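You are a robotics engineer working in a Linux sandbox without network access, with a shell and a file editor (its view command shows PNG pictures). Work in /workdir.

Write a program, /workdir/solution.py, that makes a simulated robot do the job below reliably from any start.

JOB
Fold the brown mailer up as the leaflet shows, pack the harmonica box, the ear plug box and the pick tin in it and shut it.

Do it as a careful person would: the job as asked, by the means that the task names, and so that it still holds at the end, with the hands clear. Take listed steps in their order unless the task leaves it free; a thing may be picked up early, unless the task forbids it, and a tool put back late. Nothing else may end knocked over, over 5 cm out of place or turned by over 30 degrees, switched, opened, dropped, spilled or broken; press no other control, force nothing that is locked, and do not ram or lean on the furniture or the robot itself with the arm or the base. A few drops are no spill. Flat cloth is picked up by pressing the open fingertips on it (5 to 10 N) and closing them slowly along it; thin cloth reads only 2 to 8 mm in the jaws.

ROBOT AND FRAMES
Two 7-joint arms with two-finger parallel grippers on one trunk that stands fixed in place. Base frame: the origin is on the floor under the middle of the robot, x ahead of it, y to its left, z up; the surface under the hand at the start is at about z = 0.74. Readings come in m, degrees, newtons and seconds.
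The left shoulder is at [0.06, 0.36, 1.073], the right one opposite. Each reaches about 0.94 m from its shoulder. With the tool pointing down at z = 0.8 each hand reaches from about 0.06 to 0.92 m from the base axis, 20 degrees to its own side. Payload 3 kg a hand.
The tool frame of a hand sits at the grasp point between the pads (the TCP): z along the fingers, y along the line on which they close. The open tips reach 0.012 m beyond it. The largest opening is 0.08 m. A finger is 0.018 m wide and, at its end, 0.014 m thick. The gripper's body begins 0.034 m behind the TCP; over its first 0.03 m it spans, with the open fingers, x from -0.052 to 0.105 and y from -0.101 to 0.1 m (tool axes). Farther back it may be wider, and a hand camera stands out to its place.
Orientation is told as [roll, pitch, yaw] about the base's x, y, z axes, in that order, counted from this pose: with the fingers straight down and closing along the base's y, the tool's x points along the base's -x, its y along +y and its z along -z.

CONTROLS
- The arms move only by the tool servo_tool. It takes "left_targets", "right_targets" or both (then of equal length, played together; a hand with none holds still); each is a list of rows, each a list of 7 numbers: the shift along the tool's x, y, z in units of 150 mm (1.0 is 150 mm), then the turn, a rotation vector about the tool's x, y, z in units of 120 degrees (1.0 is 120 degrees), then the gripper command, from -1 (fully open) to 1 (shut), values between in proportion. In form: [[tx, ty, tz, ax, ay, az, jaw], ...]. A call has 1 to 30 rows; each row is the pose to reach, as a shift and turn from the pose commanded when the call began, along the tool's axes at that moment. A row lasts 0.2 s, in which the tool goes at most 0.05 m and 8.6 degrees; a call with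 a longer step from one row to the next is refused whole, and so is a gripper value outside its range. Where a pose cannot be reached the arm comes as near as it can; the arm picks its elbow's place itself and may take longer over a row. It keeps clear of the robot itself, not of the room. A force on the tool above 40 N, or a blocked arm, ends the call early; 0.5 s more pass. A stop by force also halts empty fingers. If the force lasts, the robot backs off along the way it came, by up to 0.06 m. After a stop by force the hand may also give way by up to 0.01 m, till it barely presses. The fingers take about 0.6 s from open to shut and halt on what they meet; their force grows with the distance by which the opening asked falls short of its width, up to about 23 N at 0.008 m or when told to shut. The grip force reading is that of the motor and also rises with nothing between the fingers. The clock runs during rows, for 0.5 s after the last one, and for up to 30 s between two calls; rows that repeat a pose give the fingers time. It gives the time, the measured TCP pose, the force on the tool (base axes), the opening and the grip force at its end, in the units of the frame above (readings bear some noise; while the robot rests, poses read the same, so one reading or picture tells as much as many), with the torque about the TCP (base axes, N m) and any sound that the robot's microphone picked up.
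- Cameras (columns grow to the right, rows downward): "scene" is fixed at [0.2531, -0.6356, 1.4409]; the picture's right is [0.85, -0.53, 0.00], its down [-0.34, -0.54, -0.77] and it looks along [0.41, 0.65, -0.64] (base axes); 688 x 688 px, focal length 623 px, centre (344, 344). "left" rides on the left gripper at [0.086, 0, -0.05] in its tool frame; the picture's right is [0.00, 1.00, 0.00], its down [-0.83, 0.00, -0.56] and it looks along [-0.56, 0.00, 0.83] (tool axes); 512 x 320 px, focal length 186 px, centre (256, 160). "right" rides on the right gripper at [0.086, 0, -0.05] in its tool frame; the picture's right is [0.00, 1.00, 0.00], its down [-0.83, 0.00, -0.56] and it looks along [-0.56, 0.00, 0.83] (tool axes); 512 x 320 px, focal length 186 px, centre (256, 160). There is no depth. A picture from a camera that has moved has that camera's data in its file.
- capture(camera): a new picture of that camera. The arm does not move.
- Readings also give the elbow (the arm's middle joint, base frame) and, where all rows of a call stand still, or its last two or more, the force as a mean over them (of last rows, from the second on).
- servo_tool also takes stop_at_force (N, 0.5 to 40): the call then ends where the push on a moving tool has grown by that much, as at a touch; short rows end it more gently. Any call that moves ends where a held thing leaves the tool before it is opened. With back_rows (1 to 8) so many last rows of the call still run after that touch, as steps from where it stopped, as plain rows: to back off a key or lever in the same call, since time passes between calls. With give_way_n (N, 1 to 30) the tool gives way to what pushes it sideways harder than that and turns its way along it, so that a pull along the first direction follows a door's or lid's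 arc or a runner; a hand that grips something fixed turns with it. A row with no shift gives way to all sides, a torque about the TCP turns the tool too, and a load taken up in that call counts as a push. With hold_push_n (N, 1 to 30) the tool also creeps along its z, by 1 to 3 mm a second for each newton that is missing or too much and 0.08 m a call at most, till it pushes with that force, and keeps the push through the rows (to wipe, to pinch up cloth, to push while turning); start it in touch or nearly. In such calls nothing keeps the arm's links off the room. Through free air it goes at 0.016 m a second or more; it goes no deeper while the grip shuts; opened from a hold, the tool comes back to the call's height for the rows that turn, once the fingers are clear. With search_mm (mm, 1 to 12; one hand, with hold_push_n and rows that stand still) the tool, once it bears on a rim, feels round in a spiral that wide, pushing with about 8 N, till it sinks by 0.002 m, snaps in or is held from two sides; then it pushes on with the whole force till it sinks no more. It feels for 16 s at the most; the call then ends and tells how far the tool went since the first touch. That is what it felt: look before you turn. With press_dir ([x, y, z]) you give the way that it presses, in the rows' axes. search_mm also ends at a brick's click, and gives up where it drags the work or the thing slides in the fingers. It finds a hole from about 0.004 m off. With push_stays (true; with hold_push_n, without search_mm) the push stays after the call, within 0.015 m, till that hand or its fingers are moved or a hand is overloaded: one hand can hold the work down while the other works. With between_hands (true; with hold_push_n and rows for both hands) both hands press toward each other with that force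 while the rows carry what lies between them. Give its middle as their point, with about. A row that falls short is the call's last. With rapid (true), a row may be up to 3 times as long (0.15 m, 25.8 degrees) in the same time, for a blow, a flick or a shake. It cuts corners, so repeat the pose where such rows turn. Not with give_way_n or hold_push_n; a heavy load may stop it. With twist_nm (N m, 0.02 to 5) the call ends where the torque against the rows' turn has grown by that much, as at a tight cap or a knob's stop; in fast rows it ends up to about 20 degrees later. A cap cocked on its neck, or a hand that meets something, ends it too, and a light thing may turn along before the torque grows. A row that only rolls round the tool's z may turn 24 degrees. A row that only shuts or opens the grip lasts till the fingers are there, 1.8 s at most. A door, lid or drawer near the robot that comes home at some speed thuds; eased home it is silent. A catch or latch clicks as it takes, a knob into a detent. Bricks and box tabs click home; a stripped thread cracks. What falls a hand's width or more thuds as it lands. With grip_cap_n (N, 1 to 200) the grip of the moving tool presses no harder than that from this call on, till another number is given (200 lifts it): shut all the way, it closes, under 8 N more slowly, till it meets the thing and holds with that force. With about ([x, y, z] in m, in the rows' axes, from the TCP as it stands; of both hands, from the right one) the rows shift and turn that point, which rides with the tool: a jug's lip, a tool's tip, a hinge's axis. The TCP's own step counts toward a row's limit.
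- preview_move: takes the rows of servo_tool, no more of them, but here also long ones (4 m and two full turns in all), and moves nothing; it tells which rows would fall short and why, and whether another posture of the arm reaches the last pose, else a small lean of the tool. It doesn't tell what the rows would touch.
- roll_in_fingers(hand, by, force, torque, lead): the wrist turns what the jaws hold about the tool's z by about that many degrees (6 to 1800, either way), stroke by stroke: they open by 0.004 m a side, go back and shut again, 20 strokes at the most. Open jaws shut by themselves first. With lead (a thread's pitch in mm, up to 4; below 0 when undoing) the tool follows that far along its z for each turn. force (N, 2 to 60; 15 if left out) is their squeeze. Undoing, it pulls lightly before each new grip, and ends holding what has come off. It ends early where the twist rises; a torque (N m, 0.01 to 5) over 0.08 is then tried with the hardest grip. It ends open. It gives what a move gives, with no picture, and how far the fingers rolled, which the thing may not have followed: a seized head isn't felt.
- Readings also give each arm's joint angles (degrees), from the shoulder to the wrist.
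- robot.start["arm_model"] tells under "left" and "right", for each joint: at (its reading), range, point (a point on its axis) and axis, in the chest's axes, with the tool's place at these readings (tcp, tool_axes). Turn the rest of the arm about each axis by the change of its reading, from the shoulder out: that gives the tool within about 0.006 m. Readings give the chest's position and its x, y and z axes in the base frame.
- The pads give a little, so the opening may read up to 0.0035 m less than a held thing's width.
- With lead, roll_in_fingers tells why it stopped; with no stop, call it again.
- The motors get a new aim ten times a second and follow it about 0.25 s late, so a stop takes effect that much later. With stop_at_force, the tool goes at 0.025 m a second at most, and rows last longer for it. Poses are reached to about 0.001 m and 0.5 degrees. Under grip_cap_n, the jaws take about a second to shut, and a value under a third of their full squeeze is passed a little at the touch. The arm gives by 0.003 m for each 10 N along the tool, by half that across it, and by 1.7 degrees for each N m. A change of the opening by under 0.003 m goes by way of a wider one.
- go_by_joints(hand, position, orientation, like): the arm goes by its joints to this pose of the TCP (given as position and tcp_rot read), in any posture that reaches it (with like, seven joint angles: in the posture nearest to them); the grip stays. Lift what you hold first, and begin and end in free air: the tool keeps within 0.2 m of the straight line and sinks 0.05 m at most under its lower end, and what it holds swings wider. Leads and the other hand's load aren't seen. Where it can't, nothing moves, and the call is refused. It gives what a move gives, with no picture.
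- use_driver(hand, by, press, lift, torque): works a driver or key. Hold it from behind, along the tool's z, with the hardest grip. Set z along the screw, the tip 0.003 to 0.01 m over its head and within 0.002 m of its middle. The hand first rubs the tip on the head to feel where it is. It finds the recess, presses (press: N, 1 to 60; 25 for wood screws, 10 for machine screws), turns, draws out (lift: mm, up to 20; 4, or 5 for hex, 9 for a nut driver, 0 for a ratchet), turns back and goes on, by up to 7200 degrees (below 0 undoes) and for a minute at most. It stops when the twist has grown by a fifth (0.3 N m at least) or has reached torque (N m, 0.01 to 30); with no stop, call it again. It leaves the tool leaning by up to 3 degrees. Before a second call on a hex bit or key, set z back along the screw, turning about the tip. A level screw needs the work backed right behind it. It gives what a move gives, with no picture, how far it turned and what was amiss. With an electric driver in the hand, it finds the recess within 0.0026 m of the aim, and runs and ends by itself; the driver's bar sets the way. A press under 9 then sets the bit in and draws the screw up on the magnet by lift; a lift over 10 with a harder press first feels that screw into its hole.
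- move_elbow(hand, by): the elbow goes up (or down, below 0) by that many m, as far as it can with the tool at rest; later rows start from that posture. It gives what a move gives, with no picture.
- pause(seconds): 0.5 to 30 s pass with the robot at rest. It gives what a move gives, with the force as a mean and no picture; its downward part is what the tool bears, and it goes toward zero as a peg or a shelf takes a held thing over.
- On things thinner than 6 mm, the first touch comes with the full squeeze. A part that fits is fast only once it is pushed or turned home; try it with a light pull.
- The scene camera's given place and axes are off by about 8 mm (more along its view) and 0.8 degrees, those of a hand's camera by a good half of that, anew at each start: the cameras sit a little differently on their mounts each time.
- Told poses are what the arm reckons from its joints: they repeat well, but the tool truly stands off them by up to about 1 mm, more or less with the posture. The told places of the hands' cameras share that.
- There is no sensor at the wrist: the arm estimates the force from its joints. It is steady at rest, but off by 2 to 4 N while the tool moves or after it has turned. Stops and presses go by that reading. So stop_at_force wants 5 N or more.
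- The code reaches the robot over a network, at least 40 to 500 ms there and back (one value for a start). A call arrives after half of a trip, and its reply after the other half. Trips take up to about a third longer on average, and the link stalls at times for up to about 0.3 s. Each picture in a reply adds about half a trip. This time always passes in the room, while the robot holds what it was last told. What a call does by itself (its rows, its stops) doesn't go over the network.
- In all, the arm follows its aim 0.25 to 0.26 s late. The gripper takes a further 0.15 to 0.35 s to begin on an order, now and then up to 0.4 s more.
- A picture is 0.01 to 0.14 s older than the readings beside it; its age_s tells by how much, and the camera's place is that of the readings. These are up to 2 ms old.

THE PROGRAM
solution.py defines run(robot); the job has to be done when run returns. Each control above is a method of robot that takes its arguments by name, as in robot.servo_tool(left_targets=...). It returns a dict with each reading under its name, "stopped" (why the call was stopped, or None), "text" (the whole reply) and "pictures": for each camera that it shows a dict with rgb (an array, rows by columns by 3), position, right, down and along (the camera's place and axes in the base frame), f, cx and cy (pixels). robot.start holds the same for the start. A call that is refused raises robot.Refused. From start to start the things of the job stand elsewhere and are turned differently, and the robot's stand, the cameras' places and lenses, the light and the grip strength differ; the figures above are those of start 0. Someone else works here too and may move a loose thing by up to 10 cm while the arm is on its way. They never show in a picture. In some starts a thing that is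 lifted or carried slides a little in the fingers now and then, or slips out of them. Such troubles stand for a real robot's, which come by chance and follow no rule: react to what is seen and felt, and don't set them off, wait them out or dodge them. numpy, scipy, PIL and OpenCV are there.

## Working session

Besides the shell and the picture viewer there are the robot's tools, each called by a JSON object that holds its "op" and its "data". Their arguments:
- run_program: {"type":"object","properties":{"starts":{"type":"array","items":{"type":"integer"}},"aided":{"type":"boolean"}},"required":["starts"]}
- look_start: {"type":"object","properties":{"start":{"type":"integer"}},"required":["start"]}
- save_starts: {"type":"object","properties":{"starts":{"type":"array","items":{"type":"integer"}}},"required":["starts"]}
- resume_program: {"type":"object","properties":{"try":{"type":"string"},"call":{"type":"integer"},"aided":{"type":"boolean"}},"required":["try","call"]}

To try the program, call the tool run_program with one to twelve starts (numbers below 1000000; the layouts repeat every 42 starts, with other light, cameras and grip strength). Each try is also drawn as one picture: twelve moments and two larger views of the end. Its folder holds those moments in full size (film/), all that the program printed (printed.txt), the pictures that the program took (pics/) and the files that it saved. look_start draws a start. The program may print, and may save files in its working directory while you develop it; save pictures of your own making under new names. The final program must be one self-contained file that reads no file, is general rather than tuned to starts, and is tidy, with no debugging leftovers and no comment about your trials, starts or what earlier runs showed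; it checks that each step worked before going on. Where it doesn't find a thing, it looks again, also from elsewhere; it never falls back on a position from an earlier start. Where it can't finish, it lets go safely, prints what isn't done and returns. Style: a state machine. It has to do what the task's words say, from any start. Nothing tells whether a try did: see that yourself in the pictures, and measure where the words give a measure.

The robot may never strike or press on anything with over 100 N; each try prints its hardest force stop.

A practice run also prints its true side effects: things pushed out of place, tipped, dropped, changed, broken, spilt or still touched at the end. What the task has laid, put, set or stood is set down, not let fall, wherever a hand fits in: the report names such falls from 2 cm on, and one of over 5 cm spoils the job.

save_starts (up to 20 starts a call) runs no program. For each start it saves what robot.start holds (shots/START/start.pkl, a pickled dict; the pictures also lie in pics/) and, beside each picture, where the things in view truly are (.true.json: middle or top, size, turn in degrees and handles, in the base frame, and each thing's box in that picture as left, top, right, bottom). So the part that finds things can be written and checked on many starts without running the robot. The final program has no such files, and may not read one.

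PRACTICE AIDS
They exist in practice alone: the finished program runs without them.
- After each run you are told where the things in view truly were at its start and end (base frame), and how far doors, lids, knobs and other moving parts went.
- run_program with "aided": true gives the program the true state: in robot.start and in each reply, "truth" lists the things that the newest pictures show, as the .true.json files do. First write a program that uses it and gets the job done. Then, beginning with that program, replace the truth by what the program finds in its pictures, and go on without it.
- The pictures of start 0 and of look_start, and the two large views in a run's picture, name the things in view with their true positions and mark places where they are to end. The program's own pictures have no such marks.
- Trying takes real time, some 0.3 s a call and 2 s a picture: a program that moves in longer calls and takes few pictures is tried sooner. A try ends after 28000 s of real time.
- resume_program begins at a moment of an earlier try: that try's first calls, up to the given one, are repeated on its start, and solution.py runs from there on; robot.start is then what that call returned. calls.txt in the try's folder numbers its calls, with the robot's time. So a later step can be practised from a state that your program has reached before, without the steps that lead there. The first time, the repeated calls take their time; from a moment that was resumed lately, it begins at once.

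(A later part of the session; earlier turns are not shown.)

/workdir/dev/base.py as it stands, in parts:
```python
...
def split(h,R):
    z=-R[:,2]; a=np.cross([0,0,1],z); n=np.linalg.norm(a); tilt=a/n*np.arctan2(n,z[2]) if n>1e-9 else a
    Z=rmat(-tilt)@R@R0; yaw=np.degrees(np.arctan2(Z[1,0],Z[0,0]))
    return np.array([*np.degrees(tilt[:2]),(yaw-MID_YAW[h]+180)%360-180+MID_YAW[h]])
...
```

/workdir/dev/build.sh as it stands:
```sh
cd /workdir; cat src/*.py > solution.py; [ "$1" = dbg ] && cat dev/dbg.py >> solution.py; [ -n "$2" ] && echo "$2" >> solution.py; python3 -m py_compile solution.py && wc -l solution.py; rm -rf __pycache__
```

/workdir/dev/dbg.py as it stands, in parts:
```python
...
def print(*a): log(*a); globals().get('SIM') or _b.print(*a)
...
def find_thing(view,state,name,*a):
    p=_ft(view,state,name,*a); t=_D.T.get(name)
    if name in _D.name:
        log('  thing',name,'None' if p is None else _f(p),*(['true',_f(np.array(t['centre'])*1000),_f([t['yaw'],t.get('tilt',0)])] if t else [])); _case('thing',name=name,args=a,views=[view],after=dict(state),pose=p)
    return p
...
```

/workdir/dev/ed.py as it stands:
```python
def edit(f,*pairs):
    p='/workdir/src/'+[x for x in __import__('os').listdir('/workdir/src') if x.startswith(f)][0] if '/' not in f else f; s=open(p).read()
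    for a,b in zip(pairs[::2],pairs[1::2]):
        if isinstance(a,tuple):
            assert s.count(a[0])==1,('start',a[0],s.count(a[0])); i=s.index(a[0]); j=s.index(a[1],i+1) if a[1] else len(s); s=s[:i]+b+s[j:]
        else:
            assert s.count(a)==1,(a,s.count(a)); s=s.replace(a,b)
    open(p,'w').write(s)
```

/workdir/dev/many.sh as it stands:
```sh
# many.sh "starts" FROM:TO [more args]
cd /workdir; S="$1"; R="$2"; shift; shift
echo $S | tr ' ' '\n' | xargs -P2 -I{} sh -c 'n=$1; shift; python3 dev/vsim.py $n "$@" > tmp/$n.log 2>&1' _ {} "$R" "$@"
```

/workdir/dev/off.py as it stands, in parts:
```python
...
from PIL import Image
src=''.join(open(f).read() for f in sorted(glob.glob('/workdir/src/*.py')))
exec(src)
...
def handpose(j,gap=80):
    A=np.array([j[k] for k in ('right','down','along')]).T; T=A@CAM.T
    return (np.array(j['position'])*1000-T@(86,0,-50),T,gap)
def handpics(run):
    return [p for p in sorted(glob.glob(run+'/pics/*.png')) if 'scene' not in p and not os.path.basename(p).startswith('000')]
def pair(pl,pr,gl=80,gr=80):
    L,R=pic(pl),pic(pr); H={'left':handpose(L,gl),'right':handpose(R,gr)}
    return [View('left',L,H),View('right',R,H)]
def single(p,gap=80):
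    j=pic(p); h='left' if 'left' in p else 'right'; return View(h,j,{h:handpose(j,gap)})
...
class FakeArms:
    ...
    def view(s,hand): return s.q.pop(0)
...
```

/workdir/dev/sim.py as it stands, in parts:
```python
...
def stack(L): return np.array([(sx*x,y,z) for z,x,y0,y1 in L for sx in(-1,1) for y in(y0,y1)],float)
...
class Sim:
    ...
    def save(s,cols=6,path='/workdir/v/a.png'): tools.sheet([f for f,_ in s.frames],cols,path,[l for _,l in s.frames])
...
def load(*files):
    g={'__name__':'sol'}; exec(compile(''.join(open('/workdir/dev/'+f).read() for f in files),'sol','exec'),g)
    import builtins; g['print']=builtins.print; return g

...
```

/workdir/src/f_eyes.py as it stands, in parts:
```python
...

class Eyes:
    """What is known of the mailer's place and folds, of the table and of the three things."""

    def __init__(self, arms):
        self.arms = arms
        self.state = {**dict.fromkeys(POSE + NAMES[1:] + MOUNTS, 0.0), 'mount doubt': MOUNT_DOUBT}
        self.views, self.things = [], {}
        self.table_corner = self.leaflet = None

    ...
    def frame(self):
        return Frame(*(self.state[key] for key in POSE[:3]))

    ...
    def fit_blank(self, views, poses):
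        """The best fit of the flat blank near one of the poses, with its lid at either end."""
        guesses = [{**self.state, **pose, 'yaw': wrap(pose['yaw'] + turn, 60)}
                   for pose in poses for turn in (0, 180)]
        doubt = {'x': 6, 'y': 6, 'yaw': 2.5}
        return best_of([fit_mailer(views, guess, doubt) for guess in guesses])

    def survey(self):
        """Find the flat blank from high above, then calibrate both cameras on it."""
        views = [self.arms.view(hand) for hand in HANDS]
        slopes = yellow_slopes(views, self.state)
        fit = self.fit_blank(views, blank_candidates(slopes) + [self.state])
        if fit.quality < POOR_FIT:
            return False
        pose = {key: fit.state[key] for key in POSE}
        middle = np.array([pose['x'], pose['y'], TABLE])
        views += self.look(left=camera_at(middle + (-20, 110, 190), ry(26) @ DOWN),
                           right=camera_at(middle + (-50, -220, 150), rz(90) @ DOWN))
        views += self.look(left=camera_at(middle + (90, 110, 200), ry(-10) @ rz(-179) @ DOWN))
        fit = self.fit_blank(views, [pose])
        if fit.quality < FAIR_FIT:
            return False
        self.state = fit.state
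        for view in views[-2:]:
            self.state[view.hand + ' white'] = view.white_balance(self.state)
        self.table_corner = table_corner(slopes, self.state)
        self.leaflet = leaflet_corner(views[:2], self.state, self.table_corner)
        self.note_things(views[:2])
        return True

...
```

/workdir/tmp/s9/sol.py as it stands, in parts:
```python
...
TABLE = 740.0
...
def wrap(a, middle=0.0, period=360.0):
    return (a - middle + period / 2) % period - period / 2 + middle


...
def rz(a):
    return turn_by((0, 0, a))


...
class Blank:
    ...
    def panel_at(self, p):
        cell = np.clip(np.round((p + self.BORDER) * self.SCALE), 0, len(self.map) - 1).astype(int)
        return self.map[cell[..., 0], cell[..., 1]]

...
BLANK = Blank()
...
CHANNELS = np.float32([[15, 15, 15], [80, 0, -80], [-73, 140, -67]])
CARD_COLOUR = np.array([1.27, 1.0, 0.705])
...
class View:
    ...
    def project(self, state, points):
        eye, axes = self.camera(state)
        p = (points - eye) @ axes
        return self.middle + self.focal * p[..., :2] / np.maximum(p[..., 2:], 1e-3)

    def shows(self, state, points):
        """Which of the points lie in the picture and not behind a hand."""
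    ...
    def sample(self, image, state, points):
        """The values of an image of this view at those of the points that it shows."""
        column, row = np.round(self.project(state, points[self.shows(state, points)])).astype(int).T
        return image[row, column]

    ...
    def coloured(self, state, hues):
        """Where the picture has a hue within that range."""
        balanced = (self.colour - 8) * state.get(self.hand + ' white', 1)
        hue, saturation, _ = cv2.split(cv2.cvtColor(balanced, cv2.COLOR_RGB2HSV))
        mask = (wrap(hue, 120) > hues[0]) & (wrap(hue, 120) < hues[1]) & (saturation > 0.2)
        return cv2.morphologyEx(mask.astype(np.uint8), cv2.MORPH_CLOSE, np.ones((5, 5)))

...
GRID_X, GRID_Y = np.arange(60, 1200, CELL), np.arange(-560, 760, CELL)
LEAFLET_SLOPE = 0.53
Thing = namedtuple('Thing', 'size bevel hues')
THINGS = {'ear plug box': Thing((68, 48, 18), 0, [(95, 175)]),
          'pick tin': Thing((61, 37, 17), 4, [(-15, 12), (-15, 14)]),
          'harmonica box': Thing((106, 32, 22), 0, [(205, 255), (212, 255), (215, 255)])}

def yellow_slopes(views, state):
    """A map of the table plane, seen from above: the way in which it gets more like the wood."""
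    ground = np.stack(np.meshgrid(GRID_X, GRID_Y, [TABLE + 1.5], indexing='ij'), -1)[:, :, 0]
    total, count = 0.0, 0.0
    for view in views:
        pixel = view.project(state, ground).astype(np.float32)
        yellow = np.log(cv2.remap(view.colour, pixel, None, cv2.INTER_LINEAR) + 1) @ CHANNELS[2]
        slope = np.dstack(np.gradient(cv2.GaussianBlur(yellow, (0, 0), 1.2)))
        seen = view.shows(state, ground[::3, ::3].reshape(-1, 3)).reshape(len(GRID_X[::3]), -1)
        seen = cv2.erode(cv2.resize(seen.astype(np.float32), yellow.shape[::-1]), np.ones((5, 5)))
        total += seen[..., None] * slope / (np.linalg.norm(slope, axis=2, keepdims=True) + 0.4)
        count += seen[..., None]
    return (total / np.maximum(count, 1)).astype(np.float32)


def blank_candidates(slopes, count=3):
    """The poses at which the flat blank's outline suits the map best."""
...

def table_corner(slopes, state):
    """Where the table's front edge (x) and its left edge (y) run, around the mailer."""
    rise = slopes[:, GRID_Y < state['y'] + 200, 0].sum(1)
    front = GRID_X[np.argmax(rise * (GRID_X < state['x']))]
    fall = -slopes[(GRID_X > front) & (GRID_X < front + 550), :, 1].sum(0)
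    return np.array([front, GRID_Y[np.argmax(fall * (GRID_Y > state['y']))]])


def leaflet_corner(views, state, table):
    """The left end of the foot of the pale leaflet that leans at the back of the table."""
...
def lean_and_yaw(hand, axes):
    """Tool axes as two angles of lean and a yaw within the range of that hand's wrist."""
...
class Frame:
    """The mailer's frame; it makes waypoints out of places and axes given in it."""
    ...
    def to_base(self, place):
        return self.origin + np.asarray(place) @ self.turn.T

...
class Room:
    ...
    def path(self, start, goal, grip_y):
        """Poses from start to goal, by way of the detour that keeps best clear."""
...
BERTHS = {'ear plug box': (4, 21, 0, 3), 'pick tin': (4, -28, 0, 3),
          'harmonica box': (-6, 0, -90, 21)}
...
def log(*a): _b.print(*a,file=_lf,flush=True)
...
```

View /workdir/tmp/v219.png

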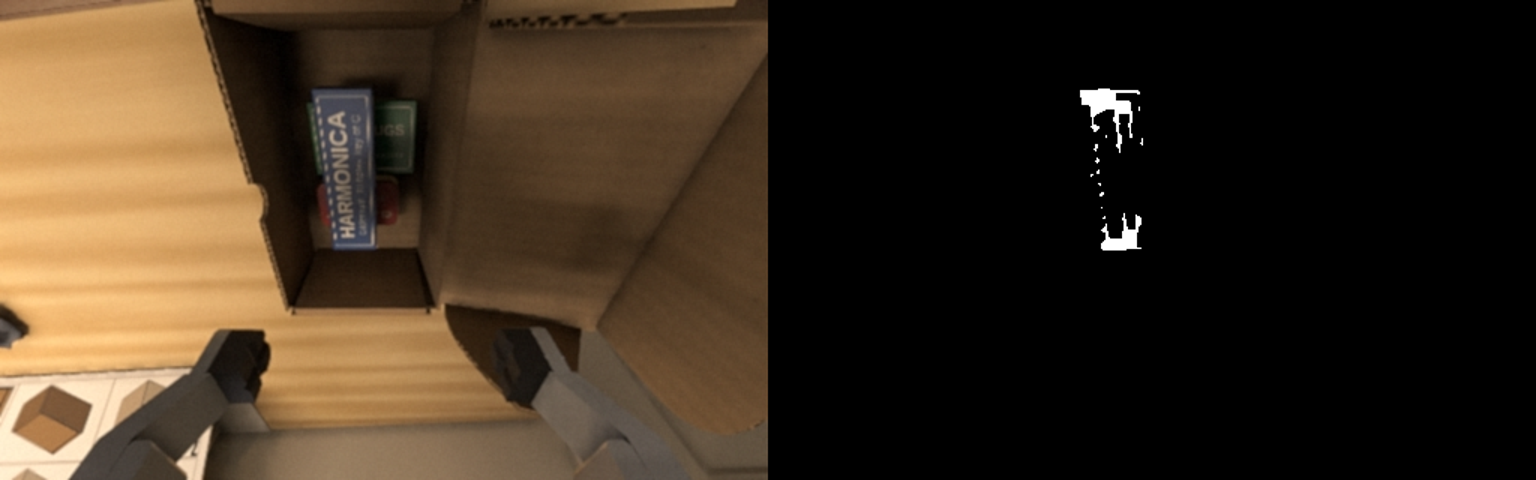

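```bash
cd /workdir && cat > tmp/corner.py <<'EOF'
from off import *
import pickle
D=pickle.load(open('tmp/surveys.pkl','rb'))
GROUND=np.stack(np.meshgrid(GRID_X, GRID_Y, [TABLE + 1.5], indexing='ij'), -1)[:, :, 0]
def top(view,state):
    pixel=view.project(state,GROUND).astype(np.float32)
    return np.log(cv2.remap(view.colour,pixel,None,cv2.INTER_LINEAR)+1), view.shows(state,GROUND.reshape(-1,3)).reshape(GROUND.shape[:2])
rows=[];ims=[]
for run,d in D.items():
    P=handpics(run); v=pair(P[0],P[1])[0]; st=d['state']
    L,seen=top(v,st); C=L@CHANNELS.T
    flat=(GROUND[...,:2]-(st['x'],st['y']))@rz(st['yaw'])[:2,:2]; card=BLANK.panel_at(flat)<255
    c=d['corner'].copy(); 
    if run.endswith('t41'): c[1]=480
    c=np.array([round(c[0]/50)*50,round((c[1]-30)/50)*50+30])
    X,Y=GROUND[...,0],GROUND[...,1]
    wood=seen&~card&(X>c[0]+10)&(X<c[0]+330)&(Y<c[1]-10)&(Y>c[1]-450)
    out=seen&((X<c[0]-10)|(Y>c[1]+10))&~card
    ref=np.median(C[card&seen],0)
    rows.append([np.percentile(C[wood]-ref,[10,50],axis=0),np.percentile(C[out]-ref,[50,90],axis=0)])
    if len(ims)<5 or run.endswith('t41'): ims.append(np.uint8(np.clip(127+(C[...,2]-ref[2])*10,0,255)*seen))
R=np.array(rows); np.set_printoptions(precision=1,suppress=True)
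print('wood p10 min',R[:,0,0].min(0),'p50 min/med',R[:,0,1].min(0),np.median(R[:,0,1],0)); print('out p50 max/med',R[:,1,0].max(0),np.median(R[:,1,0],0),'p90 max',R[:,1,1].max(0))
Image.fromarray(np.vstack([np.hstack(ims[:3]),np.hstack(ims[3:6])])).save('tmp/y.png')
EOF
dev/py tmp/corner.py
```

```text
wood p10 min [-9.4 -5.1 -0.2] p50 min/med [ 0.3 -0.8  1.3] [5.  1.8 3.2]
out p50 max/med [-2.8 -2.9 -5.1] [-15.2  -5.2  -6.7] p90 max [11.4  3.8 -1.1]
```

View /workdir/tmp/y.png

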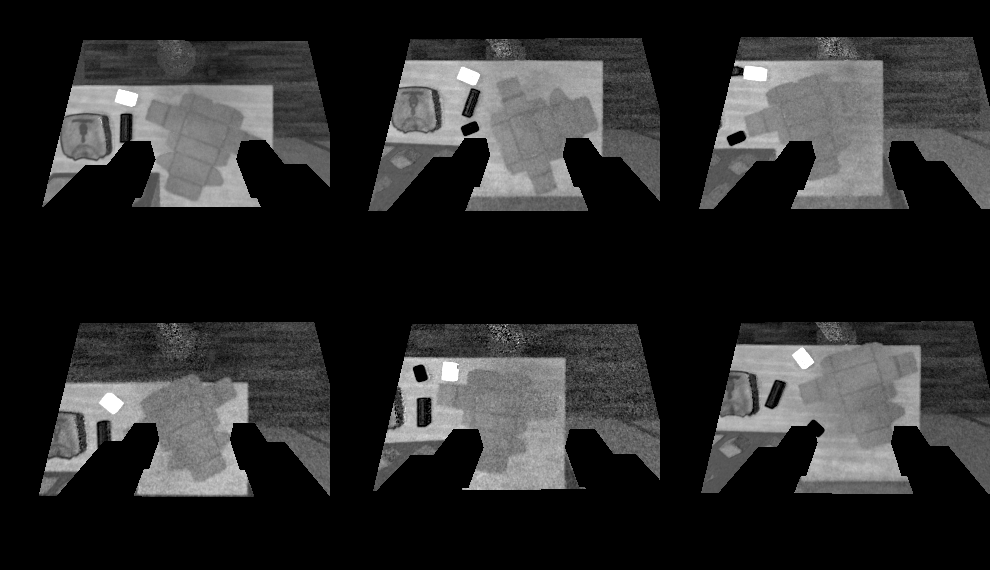

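```bash
cd /workdir && cat > tmp/e.py <<'EOF'
from ed import edit
edit('d_', '''def yellow_slopes(views, state):
    """A map of the table plane, seen from above: the way in which it gets more like the wood."""
    ground = np.stack(np.meshgrid(GRID_X, GRID_Y, [TABLE + 1.5], indexing='ij'), -1)[:, :, 0]
    total, count = 0.0, 0.0
    for view in views:
        pixel = view.project(state, ground).astype(np.float32)
        yellow = np.log(cv2.remap(view.colour, pixel, None, cv2.INTER_LINEAR) + 1) @ CHANNELS[2]
        slope = np.dstack(np.gradient(cv2.GaussianBlur(yellow, (0, 0), 1.2)))
        seen = view.shows(state, ground[::3, ::3].reshape(-1, 3)).reshape(len(GRID_X[::3]), -1)
        seen = cv2.erode(cv2.resize(seen.astype(np.float32), yellow.shape[::-1]), np.ones((5, 5)))
''', '''def yellow_map(view, state):
    """The table plane from above: how yellow it is (wood more than card), and where it is seen."""
    pixel = view.project(state, GROUND).astype(np.float32)
    yellow = np.log(cv2.remap(view.colour, pixel, None, cv2.INTER_LINEAR) + 1) @ CHANNELS[2]
    seen = view.shows(state, GROUND[::3, ::3].reshape(-1, 3)).reshape(len(GRID_X[::3]), -1)
    seen = cv2.erode(cv2.resize(seen.astype(np.float32), yellow.shape[::-1]), np.ones((5, 5)))
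    return cv2.GaussianBlur(yellow, (0, 0), 1.2), seen


def yellow_slopes(views, state):
    """The way in which the table plane gets more like the wood."""
    total, count = 0.0, 0.0
    for view in views:
        yellow, seen = yellow_map(view, state)
        slope = np.dstack(np.gradient(yellow))
''', '''def table_corner(slopes, state):
    """Where the table's front edge (x) and its left edge (y) run, around the mailer."""
    rise = slopes[:, GRID_Y < state['y'] + 200, 0].sum(1)
    front = GRID_X[np.argmax(rise * (GRID_X < state['x']))]
    fall = -slopes[(GRID_X > front) & (GRID_X < front + 550), :, 1].sum(0)
    return np.array([front, GRID_Y[np.argmax(fall * (GRID_Y > state['y']))]])
''', '''def table_corner(view, state):
    """The table's front left corner: it bounds what is about as yellow as the blank, or more."""
    yellow, seen = yellow_map(view, state)
    around = GROUND[..., :2] - (state['x'], state['y'])
    card = (BLANK.panel_at(around @ rz(state['yaw'])[:2, :2]) < 255) & (seen > 0)
    near = (around[..., 0] < 250) & (around[..., 1] > -250)
    votes = np.clip(yellow - np.median(yellow[card]) + 2.5, -2, 2) * seen * near
    enclosed = votes[::-1].cumsum(0)[::-1].cumsum(1)
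    return GROUND[np.unravel_index(np.argmax(enclosed), enclosed.shape)][:2]
''', '''LEAFLET_SLOPE = 0.53
''', '''GROUND = np.stack(np.meshgrid(GRID_X, GRID_Y, [TABLE + 1.5], indexing='ij'), -1)[:, :, 0]
LEAFLET_SLOPE = 0.53
''')
EOF
ls src; dev/py tmp/e.py; sed -i 's/table_corner(slopes, self.state)/table_corner(views[0], self.state)/' src/*.py
cat > tmp/e.py <<'EOF'
from ed import edit
import glob
f=[x for x in glob.glob('src/*.py') if 'class Eyes' in open(x).read()][0]
edit(f[4:6], '''        slopes = yellow_slopes(views, self.state)
        fit = self.fit_blank(views, blank_candidates(slopes) + [self.state])
''','''        candidates = blank_candidates(yellow_slopes(views, self.state))
        fit = self.fit_blank(views, candidates + [self.state])
''')
EOF
dev/py tmp/e.py
cat > tmp/corner2.py <<'EOF'
from off import *
import pickle
D=pickle.load(open('tmp/surveys.pkl','rb')); E=[];Lf=[]
for run,d in D.items():
    P=handpics(run); v=pair(P[0],P[1]); st=d['state']
    c=d['corner'].copy()
    if run.endswith('t41'): c[1]=480
    c=np.array([round(c[0]/50)*50,round((c[1]-30)/50)*50+30])
    n=table_corner(v[0],st); E.append(n-c); l=leaflet_corner(v,st,n); Lf.append([*(l-c),*(l-d['leaflet'])])
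E=np.array(E); print(E.min(0),E.max(0),E.mean(0)); Lf=np.array(Lf); print(Lf.min(0),Lf.max(0)); print(np.sort(Lf[:,0])); print(np.sort(Lf[:,1]))
EOF
dev/py tmp/corner2.py
```

```text
a_head.py
b_blank.py
c_vision.py
d_search.py
e_arms.py
f_eyes.py
g_plan.py
h_job.py
i_pack.py
[-6. -6.] [4. 4.] [ 0.53968254 -1.23809524]
[ 326. -520.    0. -240.] [ 358. -410.   12.    0.]
[326. 328. 328. 328. 330. 330. 330. 332. 332. 336. 338. 340. 340. 340.
 340. 340. 340. 342. 342. 342. 344. 344. 344. 344. 346. 346. 346. 348.
 348. 348. 348. 348. 348. 348. 348. 348. 348. 350. 350. 350. 350. 352.
 352. 352. 352. 352. 352. 352. 352. 352. 352. 352. 352. 354. 354. 354.
 354. 354. 354. 354. 356. 356. 358.]
[-520. -520. -520. -520. -518. -518. -506. -486. -476. -474. -472. -472.
 -470. -470. -466. -462. -460. -454. -454. -452. -452. -452. -452. -452.
 -448. -448. -448. -448. -446. -446. -446. -446. -446. -444. -444. -444.
 -444. -442. -442. -440. -440. -440. -440. -440. -440. -440. -440. -438.
 -434. -434. -434. -434. -434. -432. -432. -430. -430. -428. -424. -424.
 -424. -422. -410.]
```

```bash
cd /workdir && cat > tmp/inbox.py <<'EOF'
from off import *
import pickle
D=pickle.load(open('tmp/surveys.pkl','rb')); np.set_printoptions(precision=2,suppress=True,linewidth=200)
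out={}
def mask(v,white,hues,sat):
    hue,s,_=cv2.split(cv2.cvtColor((v.colour-8)*np.float32(white),cv2.COLOR_RGB2HSV))
    m=(wrap(hue,120)>hues[0])&(wrap(hue,120)<hues[1])&(s>sat)
    return cv2.morphologyEx(m.astype(np.uint8),cv2.MORPH_CLOSE,np.ones((5,5)))
W=[]
for run,d in D.items():
    st=d['state']; V=[]
    for p in handpics(run)[-45:]:
        if 'right' not in os.path.basename(p): continue
        j=json.load(open(p[:-4]+'.json')); tcp,T,_=handpose(j)
        if abs(tcp[2]-TABLE-162)<3 and T[2,2]<-0.995 and tcp[1]>150: V.append((p,tcp,T))
    if len(V)<3: continue
    for k,(p,tcp,T) in enumerate(V[:2]+V[-1:]):
        yaw=lean_and_yaw('right',T)[2]-(-90 if k==2 else 0)
        if abs(yaw-85)>8: continue
        o=tcp-rz(yaw)@(15,-15,0); fr=Frame(o[0],o[1],yaw); v=single(p)
        for i,name in enumerate(BERTHS):
            if i<k: continue
            (l,w,h),_,hues=THINGS[name]; base=BERTHS[name][3]
            pts=fr.to_base(np.array([(x,y,base+h) for x in range(-46,47,2) for y in range(-80,81,2)]))
            card=np.median(v.sample(v.rgb,st,pts),0); loc=CARD_COLOUR*card[1]/card; W.append(loc/st['right white'])
            r=[4*v.sample(mask(v,wh,hues[0],sat),st,pts).sum()/l/w for wh,sat in ((st['right white'],0.2),(st['right white'],0.1),(loc,0.2),(loc,0.12))]
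            out.setdefault((name,i==k),[]).append((r,run[-3:]))
print(np.percentile(W,[0,50,100],axis=0))
for key,R in out.items():
    A=np.array([r for r,_ in R]); S=np.sort(A,0)
    print(key,len(A)); print('  low ',S[:4].T.round(2).tolist()); print('  high',S[-3:].T.round(2).tolist(), R[A[:,2].argmin()][1],R[A[:,2].argmax()][1])
EOF
dev/py tmp/inbox.py
```

```text
[[0.91 1.   0.95]
 [1.07 1.   1.04]
 [1.41 1.   1.19]]
('ear plug box', True) 47
  low  [[0.0, 0.0, 0.87, 0.88], [0.0, 0.0, 0.88, 0.88], [0.0, 0.0, 0.13, 0.22], [0.0, 0.0, 0.13, 0.22]]
  high [[1.02, 1.03, 1.03], [1.02, 1.03, 1.03], [0.88, 0.89, 0.9], [0.88, 0.9, 0.9]] 176 172
('pick tin', False) 47
  low  [[0.0, 0.0, 0.0, 0.0], [0.0, 0.0, 0.0, 0.0], [0.0, 0.0, 0.0, 0.0], [0.0, 0.0, 0.0, 0.0]]
  high [[0.0, 0.0, 0.01], [0.0, 0.0, 0.01], [0.01, 0.03, 0.09], [0.01, 0.03, 0.09]] t51 237
('harmonica box', False) 94
  low  [[0.0, 0.0, 0.0, 0.0], [0.0, 0.0, 0.0, 0.0], [0.0, 0.0, 0.0, 0.0], [0.0, 0.0, 0.0, 0.0]]
  high [[0.0, 0.0, 0.0], [0.0, 0.0, 0.0], [0.0, 0.0, 0.0], [0.0, 0.0, 0.0]] t51 t51
('pick tin', True) 47
  low  [[0.0, 0.0, 0.0, 0.0], [0.0, 0.0, 0.0, 0.0], [0.0, 0.0, 0.0, 0.0], [0.0, 0.0, 0.0, 0.0]]
  high [[0.93, 0.94, 0.95], [0.93, 0.94, 0.95], [0.98, 0.99, 1.0], [0.98, 0.99, 1.0]] 171 133
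('harmonica box', True) 47
  low  [[0.0, 0.26, 0.47, 0.51], [0.0, 0.63, 0.74, 0.76], [0.0, 0.55, 0.69, 0.69], [0.0, 0.71, 0.8, 0.82]]
  high [[0.88, 0.88, 0.9], [0.96, 0.96, 1.0], [0.93, 0.96, 0.97], [1.01, 1.01, 1.02]] 182 237
```

```bash
cd /workdir && cat > tmp/q.py <<'EOF'
from off import *
for run in ('runs/066_start237','runs/066_start40'):
  for p in handpics(run)[-36:]:
    if 'right' in os.path.basename(p):
        j=json.load(open(p[:-4]+'.json')); tcp,T,_=handpose(j); print(os.path.basename(p)[:3],tcp.round(),lean_and_yaw('right',T).round(),end='; ')
  print()
EOF
dev/py tmp/q.py
```

```text
223 [444.  47. 943.] [15. -0. 89.]; 229 [466. 263. 807.] [ 3. -3. 89.]; 237 [466. 263. 807.] [ 3. -3. 89.]; 247 [465. 264. 807.] [ 3. -3. 89.]; 250 [529. 145. 807.] [  3.   3. 175.]; 256 [ 457. -117.  922.] [ 0. -0. 90.]; 259 [ 457. -115.  832.] [  0.   0. 118.]; 261 [ 457. -114.  782.] [  0.   0. 118.]; 266 [482. 205. 869.] [ 0.  0. 85.]; 271 [519. 212. 903.] [ 0.  0. 85.]; 273 [659. -27. 921.] [ 0.  0. 90.]; 276 [654. -25. 829.] [ -0.   0. -35.]; 278 [655. -29. 780.] [ -0.   0. -35.]; 283 [531. 200. 868.] [ 0.  0. 85.]; 287 [519. 212. 904.] [ 0.  0. 85.]; 290 [ 621. -142.  921.] [ 0. -0. 90.]; 293 [ 620. -138.  835.] [-0. -0. -3.]; 295 [ 620. -139.  785.] [-0. -0. -3.]; 300 [502. 193. 868.] [ 0. -0. -5.]; 304 [518. 212. 903.] [ 0. -0. -5.]; 311 [506.  84. 853.] [ 80.  -7. -95.]; 318 [504.  74. 893.] [ 79.  -8. -95.]; 324 [503.  54. 853.] [ 79.  -8. -95.]; 332 [523.  50. 853.] [ 80.  -7. -95.]; 
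224 [457.  30. 943.] [15. -1. 89.]; 230 [480. 245. 807.] [ 3. -3. 88.]; 238 [480. 245. 807.] [ 3. -3. 88.]; 248 [480. 245. 807.] [ 3. -3. 88.]; 251 [578. 144. 807.] [  3.   3. 175.]; 256 [548. -61. 921.] [ 0.  0. 90.]; 260 [546. -59. 831.] [ 0.  0. 92.]; 262 [546. -58. 781.] [ 0.  0. 93.]; 267 [531. 204. 868.] [ 0. -0. 85.]; 271 [567. 211. 903.] [ 0. -0. 85.]; 273 [688.   8. 922.] [ 0. -0. 90.]; 276 [713.  20. 830.] [ 0. -0. 43.]; 278 [714.  19. 780.] [ 0. -0. 43.]; 284 [580. 199. 868.] [ 0. -0. 85.]; 288 [568. 211. 903.] [ 0. -0. 85.]; 290 [680. -90. 922.] [ 0. -0. 90.]; 293 [682. -91. 836.] [-0. -0. -8.]; 295 [682. -91. 785.] [-0. -0. -8.]; 301 [550. 192. 867.] [ 0. -0. -5.]; 305 [567. 211. 903.] [ 0. -0. -5.]; 311 [556.  82. 853.] [ 79.  -7. -95.]; 319 [555.  72. 893.] [ 80.  -8. -95.]; 325 [554.  53. 853.] [ 80.  -7. -95.]; 333 [575.  49. 853.] [ 80.  -7. -95.]; 
```

```bash
cd /workdir && sed -i "s/((st\['right white'\],0.2),(st\['right white'\],0.1),(loc,0.2),(loc,0.12))/((st['right white'],0.2),(st['right white'],0.1),(st['right white'],0.05))/; s/print('  low ',S\[:4\].T.round(2).tolist())/print('  low ',[(int((c<0.05).sum()),c[c>=0.05][:5].round(2).tolist()) for c in S.T],[n for r,n in R if r[0]<0.05 and key[1]])/" tmp/inbox.py && dev/py tmp/inbox.py
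```

```text
[[0.91 1.   0.95]
 [1.07 1.   1.04]
 [1.41 1.   1.19]]
('ear plug box', True) 47
  low  [(2, [0.87, 0.88, 0.89, 0.89, 0.9]), (2, [0.88, 0.88, 0.9, 0.9, 0.91]), (2, [0.88, 0.88, 0.9, 0.9, 0.91])] ['176', '219']
  high [[1.02, 1.03, 1.03], [1.02, 1.03, 1.03], [1.02, 1.03, 1.03]] 176 202
('pick tin', False) 47
  low  [(47, []), (47, []), (47, [])] []
  high [[0.0, 0.0, 0.01], [0.0, 0.0, 0.01], [0.0, 0.0, 0.01]] t51 146
('harmonica box', False) 94
  low  [(94, []), (94, []), (94, [])] []
  high [[0.0, 0.0, 0.0], [0.0, 0.0, 0.0], [0.0, 0.0, 0.0]] t51 t51
('pick tin', True) 47
  low  [(4, [0.8, 0.81, 0.81, 0.81, 0.81]), (4, [0.8, 0.81, 0.81, 0.81, 0.81]), (4, [0.8, 0.81, 0.81, 0.81, 0.81])] ['176', '171', '196', '219']
  high [[0.93, 0.94, 0.95], [0.93, 0.94, 0.95], [0.93, 0.94, 0.95]] 176 172
('harmonica box', True) 47
  low  [(1, [0.26, 0.47, 0.51, 0.54, 0.54]), (1, [0.63, 0.74, 0.76, 0.76, 0.76]), (1, [0.74, 0.79, 0.79, 0.8, 0.8])] ['182']
  high [[0.88, 0.88, 0.9], [0.96, 0.96, 1.0], [0.98, 0.99, 1.0]] 182 237
```

```bash
cd /workdir && cat > tmp/e.py <<'EOF'
from ed import edit
edit('c_', '''    def coloured(self, state, hues):
        """Where the picture has a hue within that range."""
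''','''    def coloured(self, state, hues, dullest=0.2):
        """Where the picture has a hue within that range, and at least that saturation."""
''','(saturation > 0.2)','(saturation > dullest)')
edit('i_', '''        area = view.sample(view.coloured(state, hues[0]), state, frame.to_base(inside)).sum()
''','''        in_shade = view.coloured(state, hues[0], dullest=0.05)
        area = view.sample(in_shade, state, frame.to_base(inside)).sum()
''')
EOF
dev/py tmp/e.py; cat > tmp/ft.py <<'EOF'
from off import *
import pickle
D=pickle.load(open('tmp/surveys.pkl','rb')); np.set_printoptions(precision=1,suppress=True,linewidth=200)
miss=Counter(); tot=Counter(); err={}
for run,d in D.items():
    if run<'runs/058': continue
    st=d['state']; R=[]
    for p in handpics(run)[-50:]:
        if 'right' in os.path.basename(p):
            tcp,T,_=handpose(json.load(open(p[:-4]+'.json'))); R.append((p,tcp,T))
    for n in THINGS: tot['survey',n]+=1; miss['survey',n]+=n not in d['things']
    for a,b,c in zip(R,R[1:],R[2:]):
        if abs(a[1][2]-921)<4 and 815<b[1][2]<845 and abs(b[1][2]-c[1][2]-50)<4:
            vs=[single(x[0]) for x in (a,b,c)]
            got={n:find_thing(vs[2],st,n) for n in THINGS}; got={n:g for n,g in got.items() if g is not None and np.linalg.norm(g[:2]-c[1][:2])<15}
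            if not got: print('none under hand',run,os.path.basename(c[0])); continue
            name,ref=list(got.items())[0]
            for k,v in enumerate(vs):
                col=v.colour
                for aug,sig,g in (('plain',0,(1,1,1)),('blur',1.0,(1,1,1)),('warm',0.7,(1.06,1,0.94)),('cool',0.7,(0.94,1,1.06))):
                    v.colour=((cv2.GaussianBlur(col,(0,0),sig) if sig else col)-8)*np.float32(g)+8
                    p=find_thing(v,st,name); tot[aug,name,k]+=1
                    if p is None or np.linalg.norm(p[:2]-ref[:2])>12: miss[aug,name,k]+=1; aug=='plain' and print('miss',run,name,k,p,ref)
                    else: err.setdefault((aug,name),[]).append(np.linalg.norm(p[:2]-ref[:2])*(k==2))
print({k:(v,tot[k]) for k,v in miss.items() if v}); print({k:round(max(v),1) for k,v in err.items()})
EOF
time dev/py tmp/ft.py
```

```text
none under hand runs/058_start132 274_right.png
none under hand runs/059_start176 258_right.png
none under hand runs/061_start192 289_right.png
miss runs/061_start192 pick tin 0 [526.5  -4.1 135.6] [534.1 -15.9 134. ]
none under hand runs/066_start216 276_right.png
none under hand runs/066_start219 295_right.png
{('survey', 'harmonica box'): (2, 47), ('warm', 'harmonica box', 0): (4, 44), ('cool', 'pick tin', 0): (2, 60), ('plain', 'pick tin', 0): (1, 60), ('blur', 'pick tin', 0): (1, 60), ('warm', 'pick tin', 0): (1, 60), ('warm', 'ear plug box', 0): (1, 45), ('warm', 'ear plug box', 1): (1, 45), ('warm', 'harmonica box', 2): (1, 44)}
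{('plain', 'ear plug box'): np.float64(0.0), ('blur', 'ear plug box'): np.float64(0.3), ('warm', 'ear plug box'): np.float64(0.5), ('cool', 'ear plug box'): np.float64(0.2), ('plain', 'pick tin'): np.float64(0.0), ('blur', 'pick tin'): np.float64(0.2), ('warm', 'pick tin'): np.float64(0.2), ('cool', 'pick tin'): np.float64(0.2), ('plain', 'harmonica box'): np.float64(0.0), ('blur', 'harmonica box'): np.float64(0.9), ('warm', 'harmonica box'): np.float64(3.7), ('cool', 'harmonica box'): np.float64(3.1)}
real	0m45.995s
user	0m43.194s
sys	0m3.033s
```

```bash
cd /workdir && cat > tmp/e.py <<'EOF'
from ed import edit
edit('d_', '''    for hues in THINGS[name].hues:
        mask = view.coloured(state, hues)
''','''    for hues, dullest in product(THINGS[name].hues, (0.2, 0.1)):
        mask = view.coloured(state, hues, dullest)
''')
edit('a_','from itertools import cycle','from itertools import cycle, product')
edit('c_','hues, dullest=0.2)','hues, dullest)')
EOF
dev/py tmp/e.py; sed -i "s/miss\['survey',n\]+=n not in d\['things'\]/P=handpics(run); F=[f for f in (find_thing(v,st,n) for v in pair(P[0],P[1])) if f is not None]; miss['survey',n]+=not F; F and n in d['things'] and np.linalg.norm(F[-1][:2]-d['things'][n][:2])>8 and print('differs',run,n,F,d['things'][n])/" tmp/ft.py; time dev/py tmp/ft.py
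```

```text
none under hand runs/058_start132 274_right.png
none under hand runs/059_start176 258_right.png
none under hand runs/061_start192 289_right.png
miss runs/061_start192 pick tin 0 [526.5  -4.1 135.6] [534.1 -15.9 134. ]
none under hand runs/066_start216 276_right.png
none under hand runs/066_start219 295_right.png
{('survey', 'harmonica box'): (2, 47), ('cool', 'pick tin', 0): (2, 60), ('plain', 'pick tin', 0): (1, 60), ('blur', 'pick tin', 0): (1, 60), ('warm', 'pick tin', 0): (1, 60), ('warm', 'ear plug box', 0): (1, 45), ('warm', 'ear plug box', 1): (1, 45)}
{('plain', 'ear plug box'): np.float64(0.0), ('blur', 'ear plug box'): np.float64(0.3), ('warm', 'ear plug box'): np.float64(0.5), ('cool', 'ear plug box'): np.float64(0.2), ('plain', 'pick tin'): np.float64(0.0), ('blur', 'pick tin'): np.float64(0.2), ('warm', 'pick tin'): np.float64(0.2), ('cool', 'pick tin'): np.float64(0.2), ('plain', 'harmonica box'): np.float64(0.0), ('blur', 'harmonica box'): np.float64(0.6), ('warm', 'harmonica box'): np.float64(3.0), ('cool', 'harmonica box'): np.float64(2.0)}
real	1m36.049s
user	1m30.948s
sys	0m8.265s
```

```bash
cd /workdir && sh dev/build.sh && awk 'length>100' solution.py | wc -l && timeout 500 sh dev/many.sh "41" : 2>&1 | tail -5 | cut -c1-250; sh dev/build.sh
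```

```text
1720 solution.py
0
1720 solution.py
```

{"op": "run_program", "data": {"starts": [251,211,220,236,239,230,240,235,242,248,217,222]}}

```text
start 251: the program ran to its end; ended at 708 s after 309 calls; force stops 0; side effects: none; picture: runs/067_start251/film.png
truly, at the start (base frame, m): brown mailer middle [0.432, 0.231, 0.741], turned -73.0 degrees; harmonica box middle [0.495, -0.09, 0.751], turned -22.0 degrees; brown mailer inside top [0.436, 0.232, 0.743], turned -73.0 degrees; ear plug box middle [0.357, 0.015, 0.749], turned -143.0 degrees; pick tin middle [0.627, 0.067, 0.748], turned 47.0 degrees; mailer leaflet middle [0.745, -0.207, 0.873], turned -91.0 degrees; brown mailer left lid wing middle [0.563, 0.378, 0.741], turned to 0.0 degrees (shut 90.0, open 0.0); brown mailer left back ear middle [0.482, 0.357, 0.741], turned to 0.0 degrees (shut 90.0, open 0.0); folded blue baby shirt middle [0.495, -0.245, 0.77], turned -89.0 degrees; brown mailer lid middle [0.594, 0.28, 0.741], turned to -0.0 degrees (shut 90.0, open 0.0); brown mailer back wall middle [0.514, 0.255, 0.741], turned to -0.0 degrees (shut 90.0, open 0.0); folded grey baby shirt middle [0.503, -0.242, 0.75], turned -91.0 degrees; brown mailer left outer wall middle [0.396, 0.35, 0.741], turned to -0.0 degrees (shut 90.0, open 0.0); brown mailer left wall top middle [0.384, 0.389, 0.741], turned to 0.0 degrees (shut 90.0, open 0.0); brown mailer tuck flap middle [0.671, 0.303, 0.741], turned to -0.0 degrees (shut 90.0, open 0.0); brown mailer left inner wall middle [0.373, 0.426, 0.741], turned to 0.0 degrees (shut 90.0, open 0.0)
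truly, at the end (base frame, m): brown mailer middle [0.478, 0.243, 0.741], turned -4.0 degrees; brown mailer lid middle [0.478, 0.243, 0.812], turned to 91.9 degrees (shut 90.0, open 0.0); brown mailer left wall top middle [0.393, 0.249, 0.815], turned to 83.2 degrees (shut 90.0, open 0.0); brown mailer back wall middle [0.481, 0.291, 0.778], turned to 90.9 degrees (shut 90.0, open 0.0); brown mailer right wall top middle [0.563, 0.237, 0.815], turned to 83.0 degrees (shut 90.0, open 0.0); brown mailer left lid wing middle [0.403, 0.251, 0.786], turned to 94.2 degrees (shut 90.0, open 0.0); brown mailer left inner wall middle [0.397, 0.249, 0.78], turned to 96.2 degrees (shut 90.0, open 0.0); brown mailer left outer wall middle [0.39, 0.249, 0.778], turned to 89.7 degrees (shut 90.0, open 0.0); brown mailer right inner wall middle [0.559, 0.237, 0.78], turned to 96.4 degrees (shut 90.0, open 0.0); folded blue baby shirt middle [0.495, -0.245, 0.77], turned -89.0 degrees; brown mailer right outer wall middle [0.566, 0.237, 0.778], turned to 89.7 degrees (shut 90.0, open 0.0); brown mailer left front ear middle [0.391, 0.221, 0.777], turned to 89.4 degrees (shut 90.0, open 0.0); brown mailer tuck flap middle [0.475, 0.197, 0.777], turned to 87.8 degrees (shut 90.0, open 0.0); brown mailer front wall middle [0.474, 0.194, 0.778], turned to 89.5 degrees (shut 90.0, open 0.0); folded grey baby shirt middle [0.503, -0.242, 0.75], turned -91.0 degrees; mailer leaflet middle [0.745, -0.207, 0.873], turned -91.0 degrees
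truly, parts that move: brown mailer left lid wing turns from 90 (shut) to 0 (open) degrees: 0 at the start, -1.5 to 158.6 on the way, 94.2 at the end; brown mailer left back ear turns from 90 (shut) to 0 (open) degrees: 0 at the start, -42.9 to 144.5 on the way, 89.4 at the end; brown mailer lid turns from 90 (shut) to 0 (open) degrees: -0 at the start, -113.8 to 91.9 on the way, 91.9 at the end; brown mailer back wall turns from 90 (shut) to 0 (open) degrees: -0 at the start, -0 to 152.1 on the way, 90.9 at the end; brown mailer left outer wall turns from 90 (shut) to 0 (open) degrees: -0 at the start, -2.7 to 90.3 on the way, 89.7 at the end; brown mailer left wall top turns from 90 (shut) to 0 (open) degrees: 0 at the start, -4.6 to 99.3 on the way, 83.2 at the end; brown mailer tuck flap turns from 90 (shut) to 0 (open) degrees: -0 at the start, -0 to 127.8 on the way, 87.8 at the end; brown mailer left inner wall turns from 90 (shut) to 0 (open) degrees: 0 at the start, -4.6 to 106.3 on the way, 96.2 at the end
The mailer is folded, packed and shut.

start 211: the program ran to its end; ended at 676 s after 286 calls; force stops 0; side effects: none; picture: runs/067_start211/film.png
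truly, at the start (base frame, m): brown mailer middle [0.528, 0.211, 0.741], turned -94.0 degrees; harmonica box middle [0.567, -0.143, 0.751], turned -15.0 degrees; brown mailer inside top [0.532, 0.21, 0.743], turned -94.0 degrees; ear plug box middle [0.426, -0.072, 0.749], turned 8.0 degrees; pick tin middle [0.629, 0.036, 0.748], turned 16.0 degrees; mailer leaflet middle [0.799, -0.225, 0.873], turned -90.0 degrees; folded blue baby shirt middle [0.545, -0.295, 0.77], turned -89.0 degrees; folded grey baby shirt middle [0.553, -0.292, 0.75], turned -91.0 degrees; brown mailer left wall top middle [0.539, 0.375, 0.741], turned to -0.0 degrees (shut 90.0, open 0.0); brown mailer left outer wall middle [0.537, 0.335, 0.741], turned to -0.0 degrees (shut 90.0, open 0.0); brown mailer left back ear middle [0.619, 0.311, 0.741], turned to 0.0 degrees (shut 90.0, open 0.0); brown mailer left inner wall middle [0.542, 0.414, 0.741], turned to -0.0 degrees (shut 90.0, open 0.0); brown mailer right inner wall middle [0.514, 0.007, 0.741], turned to 0.0 degrees (shut 90.0, open 0.0); brown mailer left lid wing middle [0.703, 0.302, 0.741], turned to 0.0 degrees (shut 90.0, open 0.0); brown mailer left front ear middle [0.452, 0.323, 0.741], turned to -0.0 degrees (shut 90.0, open 0.0); brown mailer right lid wing middle [0.689, 0.096, 0.741], turned to 0.0 degrees (shut 90.0, open 0.0)
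truly, at the end (base frame, m): brown mailer lid middle [0.48, 0.216, 0.812], turned to 92.3 degrees (shut 90.0, open 0.0); brown mailer left wall top middle [0.395, 0.222, 0.815], turned to 81.3 degrees (shut 90.0, open 0.0); brown mailer back wall middle [0.484, 0.264, 0.778], turned to 90.5 degrees (shut 90.0, open 0.0); brown mailer right wall top middle [0.565, 0.209, 0.815], turned to 83.2 degrees (shut 90.0, open 0.0); brown mailer left lid wing middle [0.406, 0.224, 0.786], turned to 95.4 degrees (shut 90.0, open 0.0); brown mailer left inner wall middle [0.399, 0.221, 0.78], turned to 98.1 degrees (shut 90.0, open 0.0); brown mailer left outer wall middle [0.392, 0.222, 0.778], turned to 89.7 degrees (shut 90.0, open 0.0); brown mailer right inner wall middle [0.562, 0.209, 0.78], turned to 96.2 degrees (shut 90.0, open 0.0); brown mailer right outer wall middle [0.569, 0.209, 0.778], turned to 89.7 degrees (shut 90.0, open 0.0); brown mailer tuck flap middle [0.477, 0.169, 0.777], turned to 87.3 degrees (shut 90.0, open 0.0); brown mailer front wall middle [0.477, 0.166, 0.778], turned to 89.9 degrees (shut 90.0, open 0.0); folded blue baby shirt middle [0.545, -0.295, 0.77], turned -89.0 degrees; folded grey baby shirt middle [0.553, -0.292, 0.75], turned -91.0 degrees; mailer leaflet middle [0.799, -0.225, 0.873], turned -90.0 degrees
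truly, parts that move: brown mailer left wall top turns from 90 (shut) to 0 (open) degrees: -0 at the start, -4.3 to 96 on the way, 81.3 at the end; brown mailer left outer wall turns from 90 (shut) to 0 (open) degrees: -0 at the start, -2.2 to 90.3 on the way, 89.7 at the end; brown mailer left back ear turns from 90 (shut) to 0 (open) degrees: 0 at the start, -43.7 to 139.1 on the way, 89.4 at the end; brown mailer left inner wall turns from 90 (shut) to 0 (open) degrees: -0 at the start, -4.3 to 110.9 on the way, 98.1 at the end; brown mailer right inner wall turns from 90 (shut) to 0 (open) degrees: 0 at the start, -0.9 to 106.7 on the way, 96.2 at the end; brown mailer left lid wing turns from 90 (shut) to 0 (open) degrees: 0 at the start, -5.1 to 162.3 on the way, 95.4 at the end; brown mailer left front ear turns from 90 (shut) to 0 (open) degrees: -0 at the start, -0 to 153.3 on the way, 89.4 at the end; brown mailer right lid wing turns from 90 (shut) to 0 (open) degrees: 0 at the start, -1.5 to 158 on the way, 92.6 at the end
The mailer is folded, packed and shut.

start 220: the program ran to its end; ended at 649 s after 287 calls; force stops 0; side effects: none; picture: runs/067_start220/film.png
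truly, at the start (base frame, m): brown mailer middle [0.551, 0.141, 0.741], turned -92.0 degrees; harmonica box middle [0.626, -0.137, 0.751], turned -153.0 degrees; brown mailer inside top [0.555, 0.14, 0.743], turned -92.0 degrees; ear plug box middle [0.429, -0.114, 0.749], turned 112.0 degrees; pick tin middle [0.623, -0.046, 0.748], turned -23.0 degrees; mailer leaflet middle [0.799, -0.225, 0.873], turned -90.0 degrees; folded blue baby shirt middle [0.545, -0.295, 0.77], turned -89.0 degrees; folded grey baby shirt middle [0.553, -0.292, 0.75], turned -91.0 degrees; brown mailer right inner wall middle [0.544, -0.063, 0.741], turned to 0.0 degrees (shut 90.0, open 0.0); brown mailer left front ear middle [0.47, 0.25, 0.741], turned to -0.0 degrees (shut 90.0, open 0.0); brown mailer front wall middle [0.466, 0.143, 0.741], turned to -0.0 degrees (shut 90.0, open 0.0); brown mailer right wall top middle [0.545, -0.024, 0.741], turned to 0.0 degrees (shut 90.0, open 0.0); brown mailer left outer wall middle [0.555, 0.266, 0.741], turned to -0.0 degrees (shut 90.0, open 0.0); brown mailer left wall top middle [0.556, 0.305, 0.741], turned to 0.0 degrees (shut 90.0, open 0.0); brown mailer right back ear middle [0.631, 0.031, 0.741], turned to 0.0 degrees (shut 90.0, open 0.0); brown mailer right outer wall middle [0.547, 0.016, 0.741], turned to -0.0 degrees (shut 90.0, open 0.0)
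truly, at the end (base frame, m): brown mailer middle [0.478, 0.205, 0.741], turned -5.0 degrees; brown mailer lid middle [0.478, 0.205, 0.812], turned to 92.0 degrees (shut 90.0, open 0.0); brown mailer left wall top middle [0.393, 0.213, 0.815], turned to 80.6 degrees (shut 90.0, open 0.0); brown mailer back wall middle [0.482, 0.253, 0.778], turned to 90.8 degrees (shut 90.0, open 0.0); brown mailer right wall top middle [0.563, 0.197, 0.815], turned to 81.2 degrees (shut 90.0, open 0.0); brown mailer left inner wall middle [0.397, 0.213, 0.78], turned to 98.8 degrees (shut 90.0, open 0.0); brown mailer left outer wall middle [0.39, 0.213, 0.778], turned to 89.7 degrees (shut 90.0, open 0.0); brown mailer right inner wall middle [0.559, 0.197, 0.78], turned to 98.1 degrees (shut 90.0, open 0.0); brown mailer right outer wall middle [0.566, 0.196, 0.778], turned to 89.7 degrees (shut 90.0, open 0.0); brown mailer left front ear middle [0.39, 0.185, 0.777], turned to 89.4 degrees (shut 90.0, open 0.0); brown mailer tuck flap middle [0.473, 0.159, 0.777], turned to 87.7 degrees (shut 90.0, open 0.0); brown mailer front wall middle [0.473, 0.156, 0.778], turned to 89.6 degrees (shut 90.0, open 0.0); folded blue baby shirt middle [0.545, -0.295, 0.77], turned -89.0 degrees; folded grey baby shirt middle [0.553, -0.292, 0.75], turned -91.0 degrees; mailer leaflet middle [0.799, -0.225, 0.873], turned -90.0 degrees
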